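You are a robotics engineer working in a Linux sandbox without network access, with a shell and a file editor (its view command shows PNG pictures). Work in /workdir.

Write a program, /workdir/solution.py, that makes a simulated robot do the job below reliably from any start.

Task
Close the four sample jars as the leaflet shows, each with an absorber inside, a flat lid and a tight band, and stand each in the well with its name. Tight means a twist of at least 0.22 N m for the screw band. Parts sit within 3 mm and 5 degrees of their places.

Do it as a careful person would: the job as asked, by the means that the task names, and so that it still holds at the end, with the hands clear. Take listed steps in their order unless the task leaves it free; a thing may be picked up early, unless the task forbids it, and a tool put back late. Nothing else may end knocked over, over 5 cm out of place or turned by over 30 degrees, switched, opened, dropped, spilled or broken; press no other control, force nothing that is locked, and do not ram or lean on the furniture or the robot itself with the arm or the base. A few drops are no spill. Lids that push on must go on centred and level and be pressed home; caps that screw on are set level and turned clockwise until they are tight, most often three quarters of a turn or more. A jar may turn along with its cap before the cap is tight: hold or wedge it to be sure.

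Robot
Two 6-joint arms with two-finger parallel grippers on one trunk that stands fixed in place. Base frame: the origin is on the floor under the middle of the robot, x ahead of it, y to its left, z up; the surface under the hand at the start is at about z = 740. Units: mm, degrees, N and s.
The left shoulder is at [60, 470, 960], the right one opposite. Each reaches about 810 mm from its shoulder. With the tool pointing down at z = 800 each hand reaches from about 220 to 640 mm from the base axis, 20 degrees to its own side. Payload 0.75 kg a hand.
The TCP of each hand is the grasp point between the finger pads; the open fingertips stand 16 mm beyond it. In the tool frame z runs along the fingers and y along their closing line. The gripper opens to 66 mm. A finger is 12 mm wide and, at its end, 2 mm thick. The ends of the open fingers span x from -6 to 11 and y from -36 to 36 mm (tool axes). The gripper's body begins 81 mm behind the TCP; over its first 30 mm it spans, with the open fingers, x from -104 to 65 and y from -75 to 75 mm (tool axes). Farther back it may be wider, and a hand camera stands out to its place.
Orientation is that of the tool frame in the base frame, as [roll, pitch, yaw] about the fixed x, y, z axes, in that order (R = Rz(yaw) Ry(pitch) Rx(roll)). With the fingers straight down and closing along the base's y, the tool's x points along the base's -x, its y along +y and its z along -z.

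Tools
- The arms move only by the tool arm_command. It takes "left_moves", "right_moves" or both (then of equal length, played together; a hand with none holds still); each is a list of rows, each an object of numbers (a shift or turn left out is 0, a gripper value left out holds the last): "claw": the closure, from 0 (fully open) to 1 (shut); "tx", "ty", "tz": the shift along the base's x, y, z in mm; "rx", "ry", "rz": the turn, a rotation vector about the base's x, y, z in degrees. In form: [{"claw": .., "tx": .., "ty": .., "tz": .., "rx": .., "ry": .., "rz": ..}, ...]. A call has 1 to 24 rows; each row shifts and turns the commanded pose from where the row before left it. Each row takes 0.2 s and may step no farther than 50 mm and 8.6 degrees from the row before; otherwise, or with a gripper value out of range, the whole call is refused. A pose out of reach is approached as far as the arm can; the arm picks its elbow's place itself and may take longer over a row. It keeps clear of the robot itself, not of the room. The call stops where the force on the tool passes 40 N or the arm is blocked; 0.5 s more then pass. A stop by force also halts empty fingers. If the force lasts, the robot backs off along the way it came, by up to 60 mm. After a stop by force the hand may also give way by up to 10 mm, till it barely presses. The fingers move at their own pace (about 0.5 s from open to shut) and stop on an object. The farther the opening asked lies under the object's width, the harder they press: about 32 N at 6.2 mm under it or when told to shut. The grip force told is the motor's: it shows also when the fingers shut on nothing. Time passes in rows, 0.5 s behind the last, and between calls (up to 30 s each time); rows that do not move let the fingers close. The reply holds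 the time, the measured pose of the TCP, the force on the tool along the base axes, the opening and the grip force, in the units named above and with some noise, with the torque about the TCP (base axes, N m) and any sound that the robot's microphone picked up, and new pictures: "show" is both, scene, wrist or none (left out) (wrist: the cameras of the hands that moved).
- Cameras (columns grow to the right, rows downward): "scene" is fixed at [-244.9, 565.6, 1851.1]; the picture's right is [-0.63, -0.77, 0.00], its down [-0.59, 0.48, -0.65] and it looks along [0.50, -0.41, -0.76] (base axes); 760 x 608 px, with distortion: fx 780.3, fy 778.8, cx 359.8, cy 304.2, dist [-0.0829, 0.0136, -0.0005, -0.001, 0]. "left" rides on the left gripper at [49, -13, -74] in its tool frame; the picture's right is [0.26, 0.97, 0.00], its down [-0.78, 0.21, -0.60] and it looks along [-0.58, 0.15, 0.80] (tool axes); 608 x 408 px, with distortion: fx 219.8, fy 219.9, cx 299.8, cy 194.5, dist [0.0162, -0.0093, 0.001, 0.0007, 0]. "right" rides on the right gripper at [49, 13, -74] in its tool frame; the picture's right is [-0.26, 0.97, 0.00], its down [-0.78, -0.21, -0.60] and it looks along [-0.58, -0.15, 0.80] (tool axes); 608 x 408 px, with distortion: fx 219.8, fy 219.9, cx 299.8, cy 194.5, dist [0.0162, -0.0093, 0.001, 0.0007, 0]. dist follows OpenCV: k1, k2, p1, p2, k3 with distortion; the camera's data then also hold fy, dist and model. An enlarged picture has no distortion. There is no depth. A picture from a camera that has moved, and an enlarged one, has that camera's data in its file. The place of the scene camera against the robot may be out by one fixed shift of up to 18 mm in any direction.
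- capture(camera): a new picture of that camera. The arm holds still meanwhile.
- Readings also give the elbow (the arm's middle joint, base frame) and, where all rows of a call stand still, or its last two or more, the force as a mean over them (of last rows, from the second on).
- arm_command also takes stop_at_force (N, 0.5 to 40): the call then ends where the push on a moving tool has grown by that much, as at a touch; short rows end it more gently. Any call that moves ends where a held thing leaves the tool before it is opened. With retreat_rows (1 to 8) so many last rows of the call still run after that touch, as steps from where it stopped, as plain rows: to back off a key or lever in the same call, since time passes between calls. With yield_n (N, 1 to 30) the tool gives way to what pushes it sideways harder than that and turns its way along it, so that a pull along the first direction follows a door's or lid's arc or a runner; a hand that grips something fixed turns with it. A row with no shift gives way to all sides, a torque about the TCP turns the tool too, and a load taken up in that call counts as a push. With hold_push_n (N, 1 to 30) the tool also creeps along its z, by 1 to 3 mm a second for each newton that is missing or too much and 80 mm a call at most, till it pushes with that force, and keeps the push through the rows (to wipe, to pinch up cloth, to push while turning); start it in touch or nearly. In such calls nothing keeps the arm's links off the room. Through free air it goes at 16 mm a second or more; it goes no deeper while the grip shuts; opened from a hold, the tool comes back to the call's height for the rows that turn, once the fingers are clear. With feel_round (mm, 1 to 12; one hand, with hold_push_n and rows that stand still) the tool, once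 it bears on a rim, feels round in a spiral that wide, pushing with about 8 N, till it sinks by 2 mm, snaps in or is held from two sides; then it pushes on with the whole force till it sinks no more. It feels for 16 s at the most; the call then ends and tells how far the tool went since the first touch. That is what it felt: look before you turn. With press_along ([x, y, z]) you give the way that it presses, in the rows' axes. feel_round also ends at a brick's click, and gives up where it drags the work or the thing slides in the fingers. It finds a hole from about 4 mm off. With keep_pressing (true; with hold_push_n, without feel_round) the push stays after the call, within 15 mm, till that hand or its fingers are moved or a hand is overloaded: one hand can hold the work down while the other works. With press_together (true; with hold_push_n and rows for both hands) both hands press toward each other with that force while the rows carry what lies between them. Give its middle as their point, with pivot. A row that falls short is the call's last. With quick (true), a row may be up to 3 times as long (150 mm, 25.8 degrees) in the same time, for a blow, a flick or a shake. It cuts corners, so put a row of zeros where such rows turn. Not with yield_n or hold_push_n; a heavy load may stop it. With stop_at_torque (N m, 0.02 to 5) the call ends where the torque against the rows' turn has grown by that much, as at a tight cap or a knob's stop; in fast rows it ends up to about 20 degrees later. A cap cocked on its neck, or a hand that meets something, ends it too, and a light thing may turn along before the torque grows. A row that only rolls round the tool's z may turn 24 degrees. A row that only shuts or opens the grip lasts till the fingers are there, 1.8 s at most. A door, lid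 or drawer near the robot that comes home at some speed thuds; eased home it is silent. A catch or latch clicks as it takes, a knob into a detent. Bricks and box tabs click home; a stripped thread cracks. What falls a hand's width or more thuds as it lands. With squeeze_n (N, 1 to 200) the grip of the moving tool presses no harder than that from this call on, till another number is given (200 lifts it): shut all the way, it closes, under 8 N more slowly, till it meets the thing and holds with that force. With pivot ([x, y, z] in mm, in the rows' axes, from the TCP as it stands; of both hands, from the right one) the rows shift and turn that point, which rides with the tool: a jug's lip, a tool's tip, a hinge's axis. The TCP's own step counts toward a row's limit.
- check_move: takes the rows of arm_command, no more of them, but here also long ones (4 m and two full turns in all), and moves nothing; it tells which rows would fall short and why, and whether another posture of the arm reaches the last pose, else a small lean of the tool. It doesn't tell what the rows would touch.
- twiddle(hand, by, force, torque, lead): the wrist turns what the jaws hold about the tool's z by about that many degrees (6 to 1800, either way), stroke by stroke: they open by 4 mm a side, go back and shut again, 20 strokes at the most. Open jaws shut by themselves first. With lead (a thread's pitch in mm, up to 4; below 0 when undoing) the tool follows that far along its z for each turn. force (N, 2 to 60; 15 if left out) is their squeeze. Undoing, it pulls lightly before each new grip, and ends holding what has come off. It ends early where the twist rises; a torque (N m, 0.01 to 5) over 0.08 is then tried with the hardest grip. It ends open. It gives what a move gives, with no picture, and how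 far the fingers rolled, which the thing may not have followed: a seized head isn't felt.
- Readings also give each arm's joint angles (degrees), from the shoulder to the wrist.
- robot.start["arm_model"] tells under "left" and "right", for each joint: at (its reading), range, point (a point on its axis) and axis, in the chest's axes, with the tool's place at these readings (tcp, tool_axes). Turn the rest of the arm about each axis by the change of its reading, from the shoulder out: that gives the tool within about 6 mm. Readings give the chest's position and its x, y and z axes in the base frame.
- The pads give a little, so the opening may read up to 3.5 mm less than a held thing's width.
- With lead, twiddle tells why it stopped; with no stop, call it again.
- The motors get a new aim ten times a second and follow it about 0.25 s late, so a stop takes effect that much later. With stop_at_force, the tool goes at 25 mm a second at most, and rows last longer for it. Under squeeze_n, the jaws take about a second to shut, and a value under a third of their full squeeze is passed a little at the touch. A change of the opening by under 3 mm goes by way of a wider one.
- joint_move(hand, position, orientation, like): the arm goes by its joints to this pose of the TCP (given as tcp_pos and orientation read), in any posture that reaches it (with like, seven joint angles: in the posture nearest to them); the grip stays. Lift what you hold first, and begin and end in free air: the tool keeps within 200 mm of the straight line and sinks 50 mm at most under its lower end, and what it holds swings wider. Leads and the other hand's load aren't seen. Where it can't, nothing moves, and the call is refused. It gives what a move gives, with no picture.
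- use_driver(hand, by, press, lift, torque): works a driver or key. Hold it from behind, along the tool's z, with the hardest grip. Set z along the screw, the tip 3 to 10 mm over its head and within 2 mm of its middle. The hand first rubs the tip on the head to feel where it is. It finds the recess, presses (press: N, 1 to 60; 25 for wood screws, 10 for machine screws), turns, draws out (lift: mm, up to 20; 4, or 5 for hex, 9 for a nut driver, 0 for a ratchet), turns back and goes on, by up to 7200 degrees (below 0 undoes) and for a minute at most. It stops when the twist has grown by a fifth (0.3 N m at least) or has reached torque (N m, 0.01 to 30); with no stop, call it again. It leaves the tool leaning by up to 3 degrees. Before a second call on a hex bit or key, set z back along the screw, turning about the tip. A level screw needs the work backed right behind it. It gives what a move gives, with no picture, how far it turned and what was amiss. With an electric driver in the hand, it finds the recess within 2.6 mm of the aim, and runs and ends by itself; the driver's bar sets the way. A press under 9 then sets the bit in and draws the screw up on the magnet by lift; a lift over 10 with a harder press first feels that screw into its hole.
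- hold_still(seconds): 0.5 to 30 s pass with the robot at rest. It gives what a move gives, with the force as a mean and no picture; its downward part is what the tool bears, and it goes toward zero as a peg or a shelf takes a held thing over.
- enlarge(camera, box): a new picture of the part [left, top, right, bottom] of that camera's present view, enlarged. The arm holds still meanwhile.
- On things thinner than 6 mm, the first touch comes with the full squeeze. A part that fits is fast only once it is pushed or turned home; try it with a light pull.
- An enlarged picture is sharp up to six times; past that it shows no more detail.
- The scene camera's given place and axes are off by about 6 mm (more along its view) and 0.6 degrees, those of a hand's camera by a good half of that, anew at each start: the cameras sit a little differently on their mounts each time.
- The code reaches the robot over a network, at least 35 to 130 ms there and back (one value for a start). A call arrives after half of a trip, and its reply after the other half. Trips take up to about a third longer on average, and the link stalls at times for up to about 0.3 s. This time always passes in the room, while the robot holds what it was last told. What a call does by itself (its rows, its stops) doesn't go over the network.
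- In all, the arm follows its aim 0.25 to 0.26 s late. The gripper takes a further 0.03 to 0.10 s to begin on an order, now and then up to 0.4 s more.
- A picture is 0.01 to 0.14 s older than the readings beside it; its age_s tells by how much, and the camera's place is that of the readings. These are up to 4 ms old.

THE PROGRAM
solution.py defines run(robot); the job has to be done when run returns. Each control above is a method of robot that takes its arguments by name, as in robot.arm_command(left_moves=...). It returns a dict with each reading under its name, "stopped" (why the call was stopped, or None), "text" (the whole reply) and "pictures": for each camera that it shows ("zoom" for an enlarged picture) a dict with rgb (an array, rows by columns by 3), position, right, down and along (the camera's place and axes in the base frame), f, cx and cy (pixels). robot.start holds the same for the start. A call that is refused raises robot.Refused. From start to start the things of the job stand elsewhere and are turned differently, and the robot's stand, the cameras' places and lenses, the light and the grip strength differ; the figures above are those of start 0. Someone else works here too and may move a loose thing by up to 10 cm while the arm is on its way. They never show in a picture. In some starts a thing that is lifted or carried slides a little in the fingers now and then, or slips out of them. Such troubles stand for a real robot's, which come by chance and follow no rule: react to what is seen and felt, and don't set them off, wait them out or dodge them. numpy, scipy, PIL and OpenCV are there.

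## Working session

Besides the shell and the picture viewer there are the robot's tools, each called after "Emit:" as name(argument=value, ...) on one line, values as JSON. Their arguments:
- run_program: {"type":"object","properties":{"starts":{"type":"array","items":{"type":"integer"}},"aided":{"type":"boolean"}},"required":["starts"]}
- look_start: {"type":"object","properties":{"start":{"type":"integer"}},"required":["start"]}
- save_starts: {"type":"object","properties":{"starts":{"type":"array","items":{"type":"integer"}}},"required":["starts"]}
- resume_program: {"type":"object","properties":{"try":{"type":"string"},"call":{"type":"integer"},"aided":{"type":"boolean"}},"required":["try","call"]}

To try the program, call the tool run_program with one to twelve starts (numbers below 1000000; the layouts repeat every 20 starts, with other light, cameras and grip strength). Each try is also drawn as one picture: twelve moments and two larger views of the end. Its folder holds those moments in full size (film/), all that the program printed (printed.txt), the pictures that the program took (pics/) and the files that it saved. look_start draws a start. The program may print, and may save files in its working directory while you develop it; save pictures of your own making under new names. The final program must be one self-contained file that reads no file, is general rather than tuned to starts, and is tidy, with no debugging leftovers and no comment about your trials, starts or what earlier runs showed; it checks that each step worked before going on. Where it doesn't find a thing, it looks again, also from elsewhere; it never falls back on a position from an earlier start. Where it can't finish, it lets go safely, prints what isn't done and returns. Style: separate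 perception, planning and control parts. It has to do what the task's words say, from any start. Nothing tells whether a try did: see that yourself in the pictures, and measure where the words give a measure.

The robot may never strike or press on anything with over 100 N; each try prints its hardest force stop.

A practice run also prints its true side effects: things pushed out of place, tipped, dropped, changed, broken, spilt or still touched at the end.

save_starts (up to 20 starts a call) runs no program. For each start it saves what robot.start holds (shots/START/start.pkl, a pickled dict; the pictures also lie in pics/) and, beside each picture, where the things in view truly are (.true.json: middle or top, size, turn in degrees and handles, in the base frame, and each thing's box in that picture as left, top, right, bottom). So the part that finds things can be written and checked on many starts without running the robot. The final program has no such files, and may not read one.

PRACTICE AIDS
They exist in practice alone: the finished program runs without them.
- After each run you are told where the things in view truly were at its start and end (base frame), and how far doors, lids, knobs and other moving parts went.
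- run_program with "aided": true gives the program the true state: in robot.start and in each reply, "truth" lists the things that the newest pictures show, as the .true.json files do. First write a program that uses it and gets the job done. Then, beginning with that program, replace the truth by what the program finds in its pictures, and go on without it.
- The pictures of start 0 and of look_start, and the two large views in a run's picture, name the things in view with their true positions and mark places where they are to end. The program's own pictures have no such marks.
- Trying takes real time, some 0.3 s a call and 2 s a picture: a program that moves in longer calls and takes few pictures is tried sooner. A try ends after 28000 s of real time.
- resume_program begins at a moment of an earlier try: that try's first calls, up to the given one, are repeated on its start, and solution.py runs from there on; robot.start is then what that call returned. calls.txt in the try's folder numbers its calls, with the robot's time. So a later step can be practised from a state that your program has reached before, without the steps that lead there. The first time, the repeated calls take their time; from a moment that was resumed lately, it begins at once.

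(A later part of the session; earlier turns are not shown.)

```bash
cd /workdir; ls; wc -l src/*.py exp/dev.py; cat mk.sh; cat src/g_job.py
```

```text
exp
mk.sh
pics
runs
shots
solution.py
src
start0
tmp
  165 src/a_geometry.py
  249 src/b_perception.py
  263 src/b_things.py
   54 src/b_ztable.py
   71 src/c_calibration.py
  275 src/d_planning.py
  206 src/e_control.py
  173 src/f_scout.py
  312 src/g_job.py
   67 exp/dev.py
 1835 total
#!/bin/bash
# ./mk.sh -> final file; ./mk.sh dev [more] -> with development hooks
cd /workdir; cat src/[a-g]_*.py > solution.py; for e in "$@"; do cat exp/$e.py >> solution.py; done; python -c "import ast;ast.parse(open('solution.py').read())"; python -m pyflakes solution.py 2>/dev/null | head


RELEASE_Z = {"jar": SEATED["jar"], "sachet": 806.0, "lid": SEATED["lid"] + 6.0, "band": 825.0}
TIGHT = 0.36  # N m as read, which includes the wrist's own friction


class Job:
    """The leaflet's steps, each with its check."""

    def __init__(self, robot):
        self.scout = Scout(robot)
        self.done = set()

    def attempt(self, step, *arguments, tries=5):
        for remaining in reversed(range(tries)):
            try:
                return step(*arguments)
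            except Setback as setback:
                print(f"{step.__name__}: {setback}")
                self.recover()
                if not remaining:
                    raise

    def recover(self):
        """Get the working hand empty and into free air."""
        arm = self.scout.arms[self.scout.active or "left"]
        if arm.held and arm.width > GRIPS[arm.held.kind].widths[0]:
            arm.rise(30.0)
            self.put_aside(arm, np.zeros_like(self.scout.table.wood))
        else:
            arm.held = None
            arm.grip(OPEN)
            arm.rise(40.0)

    # ---- picking up and putting down

    def choose(self, arm, kind, name, goal):
        """A loose thing of this kind, seen from close by, that is easy to take to goal."""
        scout = self.scout
        for round_ in range(8):
            if not scout.known(kind, name):
                scout.survey(HANDS if round_ else [arm.hand], rot_z(130 * round_)[:2, 0] * 40)
            options = [(min(plan_grasp(arm.body, scout.relief([thing.position, goal]), thing, goal)[0], 30)
                        + 20 * max(0, 0.85 - thing.quality), thing) for thing in scout.known(kind, name)]
            seen = options and scout.inspect(arm, cheapest(options)[1])
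            if seen:
                return seen
        raise Setback(f"no {kind} is to be found")

    def pick(self, arm, thing, goal):
        scout, grip = self.scout, GRIPS[thing.kind]
        relief = scout.relief([thing.position, goal])
        T = need(plan_grasp(arm.body, relief, thing, goal), f"no way to grasp the {thing.kind}")
        if abs(arm.width - grip.opening) > 3:
            arm.grip(grip.opening)
        arm.travel(shifted(T, hover_height(thing) * thing.axis), scout.relief())
        seen = refit(arm.look(thing.position, 45.0), thing, (3, 3, 1.5), 0.3 if thing.tilt < 8 else 2.0)
        if seen is None:
            raise Setback(f"the {thing.kind} is no longer where it was")
        T = shifted(T, seen.position - thing.position)
        arm.slide(T, step=4.0, learn=False)
        arm.settle()
        arm.trim(np.zeros(3), T[:3, 3], within=1.0, tries=2)
        if not grip.widths[0] < arm.grip(0.0, squeeze_n=grip.squeeze) < grip.widths[1]:
            raise Setback(f"the fingers missed the {thing.kind}")
        arm.held = seen.at(inv(arm.pose) @ seen.pose)
        arm.held.pose[1, 3] = 0.0
        scout.loose = [old for old in scout.loose if old is not thing]
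        arm.rise(25.0)

    def check_hold(self, arm, view=None):
        """Make sure that the thing is still held, and see how it now lies in the fingers."""
        held = arm.held
        if held.kind != "sachet" and arm.width > GRIPS[held.kind].widths[0]:
            view = view or arm.look(apply(arm.pose, held.position), 45.0)
            held = find_held(view, arm.pose, held)
        if held is None or arm.width < GRIPS[held.kind].widths[0]:
            raise Setback(f"the {arm.held.kind} is not in the fingers as it should be")
        arm.held = held

    def bring_over(self, arm, goal, height):
        """Carry the held thing to height above goal; gives the tool pose for letting go at goal."""
        relief = self.scout.relief([goal])
        T = need(plan_release(arm.body, relief, arm.held, goal), f"no way to put the {arm.held.kind} down")
        arm.travel(shifted(T, height * UP), self.scout.relief())
        self.check_hold(arm)
        return levelled(T, arm.held, goal)

    def let_go(self, arm):
        width, arm.held = min(OPEN, arm.width + 9), None
        arm.grip(width)
        arm.rise(35.0)

    def put_aside(self, arm, barred, spot=None):
        if spot is None:
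            spot = need(plan_parking(arm.body, self.scout.relief(), arm.held.at(arm.pose), barred), "no free spot")
        thing = arm.held.at(pose(spot))
        arm.slide(self.bring_over(arm, spot, 20.0), step=3.0, learn=False)
        self.let_go(arm)
        self.scout.note(thing, True)

    # ---- the holder

    def clear_way(self, place):
        scout = self.scout
        for _ in range(8):
            things = in_the_way(scout.table, scout.holder, place, scout.loose)
            if not things:
                return
            arm = scout.use(HAND_FOR[things[0].kind])
            seen = scout.inspect(arm, things[0])
            if seen and in_the_way(scout.table, scout.holder, place, [seen]):
                barred = corridor(scout.table, scout.holder, place, 20.0)
                spot = need(plan_parking(arm.body, scout.relief([seen.position]), seen, barred), "no free spot")
                self.pick(arm, seen, spot)
                self.put_aside(arm, barred, spot)
        raise Setback("the holder's way is not clear")

    def fetch_holder(self):
        """Draw the holder to where both hands can work at all its wells."""
        scout = self.scout
        place = plan_working_place(scout.bodies, scout.table, scout.holder, scout.loose)
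        if place is scout.holder:
            return
        for _ in range(4):
            self.clear_way(place)
            arm = scout.use("left")
            view = scout.look(arm, (place + scout.holder)[:3, 3] / 2 - (40, 0, 0), distance=320.0)
            scout.refit_holder(view, 30.0)
            scout.take_in(view, 220.0)
            if not in_the_way(scout.table, scout.holder, place, scout.loose):
                break
        scout.look_at_holder(arm)
        shift = (place - scout.holder)[:3, 3]
        T = need(plan_drag(arm.body, scout.relief(holder=False), scout.holder, shift), "no way to grasp the holder")
        arm.grip(52.0)
        arm.travel(shifted(T, 25 * UP), scout.relief())
        arm.slide(T, step=4.0, learn=False)
        if not 27 < arm.grip(0.0, squeeze_n=200) < 37:
            raise Setback("the fingers missed the holder")
        arm.slide(shifted(T, shift), step=6.0, learn=False)
        scout.holder = place
        arm.grip(50.0)
        arm.rise(35.0)
        scout.look_at_holder(arm)
        if reach_cost(scout.bodies, scout.holder) > reach_cost(scout.bodies, place) + 2.5:
            raise Setback("the holder is not yet in reach")

    def return_holder(self):
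        scout, arm = self.scout, self.scout.use("left")
        for _ in range(6):
            scout.look_at_holder(arm)
            if norm((scout.holder - scout.home)[:2, 3]) < 22:
                return
            relief = scout.relief()
            start, end = need(plan_push(arm.body, relief, scout.holder, scout.home), "no way to push the holder")
            arm.travel(start, relief)
            arm.slide(end, step=5.0, learn=False)
            way = (end - start)[:3, 3]
            arm.slide(shifted(end, -8 * unit(way)), learn=False)
            arm.rise(30.0)
            scout.set_holder(shifted(scout.holder, way - 10 * unit(way)))
        raise Setback("the holder is not back in its place")

    # ---- the leaflet's steps

    def look_in(self, arm, name, lean=0.0, turn=0.0):
        return self.scout.look(arm, np.r_[well(self.scout.holder, name)[:2], 800.0], 55.0, 170.0, lean, turn)

    def seated(self, arm, name, kind):
        """The thing of this kind in or on a well's jar, as this hand sees it; None if there is none."""
        centre, stack = well(self.scout.holder, name), self.scout.stacks[name]
        for turn in (0, 45):
            view = self.look_in(arm, name, 0 if kind == "jar" else 15, turn)
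            thing = find_near(view, kind, centre, 14.0, name if kind == "jar" else None, (SEATED[kind],))
            if thing:
                stack[kind] = refit(view, thing, (3, 3, 3), 4.0) or thing
                return stack[kind]
        stack.pop(kind, None)

    def stand_jar(self, name):
        scout, arm = self.scout, self.scout.use("left")
        goal = np.r_[well(scout.holder, name)[:2], RELEASE_Z["jar"]]
        self.pick(arm, self.choose(arm, "jar", name, goal), goal)
        T = self.bring_over(arm, goal, 32.0)
        arm.slide(shifted(T, 23 * UP), step=4.0)
        self.insert(arm, name)
        scout.stacks[name]["jar"] = arm.held.at(pose(goal))
        self.let_go(arm)
        jar = self.seated(arm, name, "jar")
        if jar is None or jar.tilt > 5 or jar.position[2] > SEATED["jar"] + 6:
            raise Setback(f"the {name} jar does not stand in its well")

    def insert(self, arm, name):
        """Let the held jar down into its well from just above it."""
        scout = self.scout
        for _ in range(4):
            view = arm.look()
            self.check_hold(arm, view)
            view.hide(apply(arm.pose, arm.held.hull()), 1.5)
            fit = scout.refit_holder(view, 10.0)
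            mouth = well(fit.pose if fit else scout.holder, name)
            foot, top = apply(arm.held.pose, [0, 0, -arm.held.below]), arm.pose
            if not arm.sink(foot, mouth - 4 * UP):
                arm.feel_round(3.0)
            depth = mouth[2] - apply(arm.pose, foot)[2]
            if depth > 3:
                if arm.aim_known:
                    arm.slide(shifted(arm.pose, (depth - 16.5) * UP), step=2.0, learn=False)
                if mouth[2] - apply(arm.pose, foot)[2] > 12:
                    return
            arm.rise(max(depth, 0) + 12.0)
            arm.slide(levelled(top, arm.held, mouth + (arm.held.below + 7) * UP), step=4.0)
        raise Setback(f"the {name} jar does not go into its well")

    def drop_on(self, arm, kind, target):
        """Fetch a sachet, lid or band and let it go just over target."""
        goal = np.r_[target[:2], RELEASE_Z[kind]]
        self.pick(arm, self.choose(arm, kind, None, goal), goal)
        T = self.bring_over(arm, goal, 25.0 if kind == "sachet" else 14.0)
        arm.slide(T, step=4.0)
        arm.settle()
        arm.trim(carried_frame(arm.held)[:3, 3], goal, within=0.4 if kind == "band" else 0.8)
        self.let_go(arm)

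    def add_sachet(self, name):
        arm = self.scout.use("left")
        jar = self.scout.stacks[name]["jar"]
        self.drop_on(arm, "sachet", jar.position)
        area = covered_filling(self.look_in(arm, name, -8), jar)
        print("area", area)
        if area < 400:
            raise Setback(f"no sachet lies flat in the {name} jar")

    def add_lid(self, name):
        arm = self.scout.use("right")
        jar = self.seated(arm, name, "jar") or self.scout.stacks[name].setdefault("jar", Thing("jar", pose(np.r_[well(self.scout.holder, name)[:2], SEATED["jar"]]), name))
        self.drop_on(arm, "lid", jar.position)
        lid = self.seated(arm, name, "lid")
        if lid is None or lid.tilt > 4 or lid.apart(jar.position) > 3:
            raise Setback(f"the lid does not lie flat on the {name} jar")

    def add_band(self, name):
        arm = self.scout.use("right")
        lid = self.seated(arm, name, "lid")
        if lid is None:
            raise Setback(f"no lid is on the {name} jar")
        self.drop_on(arm, "band", lid.position)
        band = self.seated(arm, name, "band")
        if band is None or band.tilt > 4 or band.position[2] > SEATED["band"] + 4:
            raise Setback(f"the band does not sit level on the {name} jar")

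    def tighten(self, name):
        """Turn the band clockwise, pressing the jar onto the well's floor so that it holds against the twist."""
        scout, arm = self.scout, self.scout.use("left")
        turned = 0.0
        band = self.seated(arm, name, "band")
        for _ in range(4):
            if band is None:
                break
            T = pose(band.position + 7 * UP, tool_axes(bearing(arm.body, band.position)) @ rot_z(-135))
            arm.travel(shifted(T, 22 * UP), scout.relief())
            band = refit(arm.look(band.position, 45.0), band, (3, 3, 3), 0.3)
            if band is None:
                break
            T = pose(band.position + 7 * UP, T[:3, :3])
            arm.slide(T, step=4.0, learn=False)
            arm.settle()
            arm.trim(np.zeros(3), T[:3, 3], within=0.6, tries=3)
            if not 56.3 < arm.grip(0.0, squeeze_n=200) < 60.5:
                raise Setback("the fingers missed the band")
            depth, torques = 0.0, []
            while arm.q[5] > -125 and min(torques[-2:] if len(torques) > 1 else [0]) < TIGHT:
                wanted, angle = (6.0, 40.0) if turned < 350 else (19.0, 20.0)
                if wanted != depth:
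                    arm.press(wanted - depth)
                    depth = wanted
                torques.append(arm.roll(angle, angle / 5))
                turned += angle
            print(name, turned, np.round(torques, 2), arm.force)
            arm.press(-depth - 2)
            arm.grip(OPEN)
            arm.aim_known = False
            arm.rise(30.0)
            if min(torques[-2:]) >= TIGHT:
                return
        raise Setback(f"the band on the {name} jar is not tight")

    def work(self):
        scout = self.scout
        self.attempt(scout.calibrate, tries=2)
        self.attempt(scout.survey, tries=2)
        self.attempt(self.fetch_holder)
        for step, hand in ((self.stand_jar, "left"), (self.add_sachet, "left"), (self.add_lid, "right"),
                           (self.add_band, "right"), (self.tighten, "left")):
            shoulder = scout.arms[hand].chain.shoulder
            self.attempt(scout.look_at_holder, scout.use(hand))
            for name in sorted(WELLS, key=lambda name: -norm(well(scout.holder, name) - shoulder)):
                self.attempt(step, name)
                self.done.add((step.__name__, name))
        self.attempt(self.return_holder)


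def run(robot):
    job = Job(robot)
    try:
        job.work()
        print("All four jars are closed and stand in their wells.")
    except Setback as setback:
        print(f"Stopped: {setback}.")
    for hand in HANDS:
        job.scout.rest(hand)
```

```bash
cd /workdir; cat src/e_control.py; cat exp/dev.py
```

```text
# ========================================================================= control

# How far the aim must lead each joint to turn it down (row 0) or up (row 1) against friction and
# sag, with the wrist 500 mm out, and what each further mm adds.
LEAD = np.array([[-0.13, -2.62, -0.8, -0.15, -0.08, -0.2], [0.13, -0.2, -0.28, 0.15, 0.28, 0.27]])
LEAD_GROWTH = np.array([[0, -0.0043, -0.0004, 0, 0, 0], [0, -0.0013, -0.002, 0, 0, 0]])


class Setback(Exception):
    """Something went wrong that another try may mend."""


class Arm:
    """One arm. Poses given to it and told by it are true poses in the base frame."""

    def __init__(self, robot, hand, body):
        self.robot, self.hand, self.body, self.chain = robot, hand, body, body.chain
        self.bias, self.way = np.zeros(6), np.zeros(6, int)
        self.read(robot.start)
        self.aim, self.aim_known = self.read_pose, False
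        self.held = None  # the thing between the fingers, in the tool frame

    def read(self, reply):
        self.read_pose = pose(reply[self.hand + "_tcp_pos"], from_rpy(reply[self.hand + "_orientation"]))
        self.q = self.chain.inverse(self.read_pose)
        self.width = reply[self.hand + "_width"]
        self.force = np.array(reply[self.hand + "_ft_force"])
        self.torque = np.array(reply[self.hand + "_ft_torque"])
        self.reply = reply

    @property
    def pose(self):
        return self.body.tool(self.q)

    def leads(self, q):
        wrist = apply(self.chain.forward(q), self.chain.wrist_in_tool) - self.chain.shoulder
        return LEAD + LEAD_GROWTH * (norm(wrist[:2]) - 500) + self.bias

    def reset_aim(self):
        """Set the robot's commanded pose outright, which rows alone only shift. In free air only."""
        self.aim = self.chain.forward(self.q + self.leads(self.q).mean(0))
        self.read(self.robot.joint_move(hand=self.hand, position=self.aim[:3, 3].tolist(),
                                        orientation=to_rpy(self.aim[:3, :3]).tolist(),
                                        like=np.insert(self.q, 2, 0).tolist()))
        self.aim_known = True

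    def send(self, aims, width=None, rest=0, **options):
        """Play a list of aims (poses as read), then rest rows."""
        rows, last = [], self.aim
        for aim in aims:
            shift, turn = aim[:3, 3] - last[:3, 3], rotvec(aim[:3, :3] @ last[:3, :3].T)
            parts = int(max(norm(shift) / 48, norm(turn) / 8.4)) + 1
            step = np.r_[shift, turn] / parts
            rows += [dict(zip(("tx", "ty", "tz", "rx", "ry", "rz"), step.tolist())) for _ in range(parts)]
            last = aim
        rows += [{"tz": 0.0} for _ in range(rest)]
        if width is not None:
            rows[0]["claw"] = float(np.clip(1 - width / OPEN, 0, 1))
        for first in range(0, len(rows), 24):
            self.read(self.robot.arm_command(**{self.hand + "_moves": rows[first:first + 24]}, **options))
            if self.reply["stopped"]:
                self.aim, self.aim_known = self.read_pose, False
                raise Setback(f"the {self.hand} arm stopped: {self.reply['stopped']}")
        self.aim = last

    def follow(self, path, learn=True):
        """Take the joints along path, the aim leading each by its friction."""
        path = np.vstack([self.q, path])
        aims, stands = [], self.q.copy()
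        for k in range(1, len(path)):
            ahead = path[min(k + 1, len(path) - 1)] - stands
            moves = np.abs(ahead) > 0.04
            self.way = np.where(moves, np.sign(ahead), self.way).astype(int)
            stands = np.where(moves, path[k], stands)
            down, up = self.leads(path[k])
            aims.append(self.chain.forward(path[k] + (up + down) / 2 + self.way * (up - down) / 2))
        self.send(aims, rest=1)
        if learn:
            self.bias += 0.25 * np.clip(path[-1] - self.q, -0.5, 0.5)

    @staticmethod
    def eased(rows):
        """Fractions of the way for each row, slow at both ends."""
        speeds = np.minimum(1.0, np.minimum(np.arange(1, rows + 3), np.arange(rows + 2, 0, -1)) / 3.0)
        return np.cumsum(speeds) / speeds.sum()

    def move(self, target, step=35.0):
        """Go to target through free air by the joints, about step mm a row."""
        if not self.aim_known:
            self.reset_aim()
        goal = self.body.joints(target)
        rows = max(norm(target[:3, 3] - self.pose[:3, 3]) / step, np.abs(goal - self.q).max() / 7.0)
        self.follow([self.q + f * (goal - self.q) for f in self.eased(int(rows) + 1)])

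    def slide(self, target, step=8.0, learn=True):
        """Go to target in a straight line, about step mm a row. learn: nothing is touched on the way."""
        now = self.pose
        shift, turn = target[:3, 3] - now[:3, 3], rotvec(target[:3, :3] @ now[:3, :3].T)
        fractions = self.eased(int(max(norm(shift) / step, norm(turn) / 5.0)) + 1)
        self.follow([self.body.joints(pose(now[:3, 3] + f * shift, rot(f * turn) @ now[:3, :3])) for f in fractions], learn)

    def rise(self, height):
        """Draw the hand straight up from whatever it is at."""
        if self.aim_known:
            self.slide(drawn_in(self.body, shifted(self.pose, height * UP), 598.0), learn=False)
        else:
            self.send([shifted(self.aim, height * UP * k / 8) for k in range(1, 9)], rest=1)
            self.reset_aim()

    def travel(self, goal, relief):
        """Go to goal over everything on the table."""
        solid = np.vstack([hand_points(self.width)] + ([self.held.hull()] if self.held else []))
        route = plan_route(self.body, relief, self.pose, goal, solid)
        if not self.aim_known:
            self.reset_aim()
        if norm((route[0] - self.pose)[:3, 3]) > 4:
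            self.slide(route[0], step=20.0)
        for T in route[1:]:
            self.move(T)
        if route[-1] is not goal:
            self.slide(goal, step=15.0)

    def creep(self, change):
        """Add change to the joints' aims in rows so short that the arm does not shake."""
        down, up = self.leads(self.q)
        way = np.where(change != 0, np.sign(change), self.way).astype(int)
        start = self.chain.inverse(self.aim)
        change = change + 0.4 * (way - self.way) * (up - down)
        rows = int(norm(self.chain.forward(start + change)[:3, 3] - self.aim[:3, 3]) / 0.5) + 1
        self.way = way
        self.send([self.chain.forward(start + change * k / rows) for k in range(1, rows + 1)])

    def slopes(self, point):
        """How far a point of the tool moves for a degree of each joint."""
        return np.transpose([apply(self.body.tool(self.q + turn), point) for turn in np.eye(6) * 0.01]
                            - apply(self.pose, point)) / 0.01

    def settle(self):
        """Take the lead off the shoulder, so that friction holds it while other joints move."""
        if self.way[1]:
            self.send([self.chain.forward(self.chain.inverse(self.aim) - [0, 0.8 * self.way[1], 0, 0, 0, 0])])
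            self.way[1] = 0

    def trim(self, point, goal, within=0.5, tries=6):
        """Bring a point of the tool over goal, with the first joint and the wrist."""
        for _ in range(tries):
            error = (goal - apply(self.pose, point))[:2]
            if norm(error) < within:
                break
            slopes, change = self.slopes(point)[:2, [0, 4]], np.zeros(6)
            turns = np.linalg.solve(slopes.T @ slopes + 0.3 * np.eye(2), slopes.T @ error)
            change[[0, 4]] = 0.8 * turns * (np.abs(turns) * np.linalg.norm(slopes, axis=0) > 0.6 * within)
            self.creep(change)

    def sink(self, point, goal, within=0.45):
        """Let a point of the tool down to goal in short steps, keeping it over goal. False if it is held up."""
        lag = 0.0
        while lag < 5:
            height = apply(self.pose, point)[2] - goal[2]
            if height < 0.5:
                return True
            self.trim(point, goal, within, tries=3)
            step = min(height + 0.3, 2.0)
            change = self.body.joints(shifted(self.pose, -step * UP)) - self.q
            self.creep(change * (np.abs(change) > 0.02))
            lag = max(0.0, lag + step - height + apply(self.pose, point)[2] - goal[2])
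        return False

    def feel_round(self, width):
        """Press down and feel in a spiral for the way in."""
        down = (-UP).tolist()
        self.read(self.robot.arm_command(**{self.hand + "_moves": [{"tz": 0.0}] * 4}, hold_push_n=6,
                                         feel_round=width, press_along=down))
        self.aim, self.aim_known = self.read_pose, False

    def press(self, depth):
        """Set the aim so much deeper (or less deep) in what the hand bears on."""
        self.send([shifted(self.aim, -depth * UP * k / 4) for k in range(1, 5)], rest=1)

    def roll(self, angle, step=8.0):
        """Turn the last joint alone, clockwise as seen from above; gives the torque against it."""
        rows = math.ceil(abs(angle) / step)
        self.send([self.aim @ pose(R=rot_z(angle * k / rows)) for k in range(1, rows + 1)])
        return self.torque[2]

    def grip(self, width, **options):
        self.send([], width=width, rest=1, **options)
        return self.width

    def look(self, target=None, half=None):
        """A picture from the hand's camera; with a target, one enlarged to half mm round it."""
        lens, camera = self.body.lens, self.body.camera(self.q)
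        if half is None:
            reply = self.robot.capture(camera=self.hand)
        else:
            local = apply(inv(camera), target)
            size = np.minimum(half * lens.focal[0] / max(local[2], 30.0) * lens.size / lens.size[1], lens.size / 2 - 1)
            middle = np.clip(lens.project(local), size, lens.size - 1 - size)
            reply = self.robot.enlarge(camera=self.hand, box=np.r_[middle - size, middle + size].astype(int).tolist())
        picture = next(iter(reply["pictures"].values()))
        view = View(picture, self.body.camera(self.q) @ inv(self.read_pose @ self.body.stated_mount) @ stated_camera(picture))
        for hull in finger_hulls(self.width):
            view.hide(apply(self.pose, hull), 1.0)
        return view


# ---------------------------------------------------------------- development hooks (not in the final file)
import pickle, time, traceback, inspect, io
np.set_printoptions(precision=2, suppress=True, linewidth=220)
_OUT = open('o.txt', 'w', buffering=1); _PICS = []; _T0 = time.time(); _LAST = {'n': 0}
_print = print
def log(*a): _print(*a, file=_OUT)
def print(*a):
    log('!!', *a)
    if isinstance(a[0], str) and ':' in a[0] or 'All' in str(a[0]): _print(*a)
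def _where(): return '/'.join(f.function for f in inspect.stack(0)[2:9][::-1] if f.function not in ('attempt', 'w', 'work', 'run', '_run', 'look', '<module>', 'main'))
def _truth(r):
    t = r.get('truth'); return [] if t is None else (t if isinstance(t, list) else t['things'])
def _near(kind, p):
    c = [k for k in _LAST.get('truth', []) if k['name'].endswith(kind)]
    k = min(c, key=lambda k: norm(np.array(k['centre'][:2]) - p[:2]), default=None)
    return k and (k['centre'], k['yaw'], k['tilt'])
_look = Arm.look
def _l(self, target=None, half=None):
    v = _look(self, target, half); _LAST['truth'] = _truth(_LAST['reply']); pic = dict(next(iter(_LAST['reply']['pictures'].values())))
    pic['rgb'] = cv2.imencode('.jpg', np.asarray(pic['rgb']), [1, 96, cv2.IMWRITE_JPEG_SAMPLING_FACTOR, cv2.IMWRITE_JPEG_SAMPLING_FACTOR_444])[1]
    _PICS.append(dict(tag=_where(), hand=self.hand, pic=pic, camera=v.camera, tool=self.pose, width=self.width, q=self.q, truth=_LAST['truth'], target=target, held=self.held and (self.held.kind, self.held.pose, self.held.name)))
    log(f'pic {len(_PICS) - 1} t={self.reply["t"]:.0f} call={_LAST.get("n")}', _PICS[-1]['tag']); return v
Arm.look = _l
_read = Arm.read
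def _r(self, reply):
    _read(self, reply)
    extra = [l for l in reply['text'].split('\n') if not l.startswith(('left_', 'right_', 'chest', 't:')) and l.strip() and 'picture' not in l and 'truth' not in l and 'camera' not in l] if _LAST['n'] > 0 else []
    if extra: log('   text', _LAST['n'], ' | '.join(extra)[:300])
    if np.abs(self.force).max() > 22: log('   force', _LAST['n'], self.force, _where())
Arm.read = _r
def _show(t): return t and (t.kind, t.name, t.position.round(1), 'tilt', round(t.tilt, 1), 'q', round(float(t.quality), 2))
def _wrap(owner, name, after):
    f = getattr(owner, name) if owner else globals()[name]
    def w(*a, **k):
        r = f(*a, **k); after(r, *a, **k); return r
    w.__name__ = name
    setattr(owner, name, w) if owner else globals().__setitem__(name, w)
def _h(arm): return arm.held and arm.held.at(arm.pose @ arm.held.pose)
_wrap(None, 'find_near', lambda r, v, kind, p, *a, **k: log('  near', _show(r), 'TRUE', _near(kind, p)))
_wrap(None, 'refit', lambda r, v, t, *a, **k: log('  refit', _show(r), 'moved', r and (r.position - t.position).round(1), 'TRUE', _near(t.kind, t.position)))
_wrap(Job, 'check_hold', lambda r, s, arm, *a: log('  held', _show(_h(arm)), 'in tool', arm.held.position, 'w', arm.width))
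_wrap(Scout, 'refit_holder', lambda r, s, *a: log('  holder', r and (r.position.round(1), round(azimuth(r.pose[:3, 0]), 1), r.count, round(r.support, 2)), 'TRUE', _near('holder', s.holder[:3, 3])))
_wrap(Scout, 'calibrate', lambda r, s: log('cal', [b.errors for b in s.bodies.values()], s.holder[:3, 3]))
_wrap(Scout, 'survey', lambda r, s, *a: log('survey', *['\n    ' + str(_show(t)) for t in sorted(s.loose, key=lambda t: t.kind)]))
_wrap(Arm, 'grip', lambda r, a, w, **k: log('  grip', w, '->', r, 'at', a.pose[:3, 3], 'lean', round(angle_between(a.pose[:3, 2], -UP)), 'F', a.force, 'q', a.q.round()))
_wrap(Arm, 'trim', lambda r, a, p, g, *x, **k: log('    trim', apply(a.pose, p) - g, 'F', a.force))
_wrap(Arm, 'sink', lambda r, a, p, g, *x: log('  sink', r, apply(a.pose, p) - g))
_wrap(Arm, 'feel_round', lambda r, a, *x: log('  FEEL', a.pose[:3, 3]))
_wrap(Arm, 'roll', lambda r, a, *x: log('    roll', a.pose[:3, 3], 'F', a.force, 'M', a.torque, 'w', a.width))
_attempt = Job.attempt
class _Proxy:
    def __init__(s, r): s._r = r; s.start = r.start; s.Refused = r.Refused
    def __getattr__(s, name):
        def call(**k):
            _LAST['n'] += 1; _LAST['reply'] = getattr(s._r, name)(**k); return _LAST['reply']
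        return call
_run = run
def run(robot):
    try: _run(_Proxy(robot))
    except Exception: log(traceback.format_exc()); _print('CRASH', traceback.format_exc()[-400:])
    finally: pickle.dump(_PICS, open('pics.pkl', 'wb')); log('end real', round(time.time() - _T0), 'cpu', round(time.process_time()), 'calls', _LAST.get('n'), 'pics', len(_PICS))
def _a(self, step, *a, **k):
    log('=====', step.__name__, [x for x in a if isinstance(x, str)], 'call', _LAST.get('n'), 'real', round(time.time() - _T0), 'cpu', round(time.process_time()))
    return _attempt(self, step, *a, **k)
Job.attempt = _a
```

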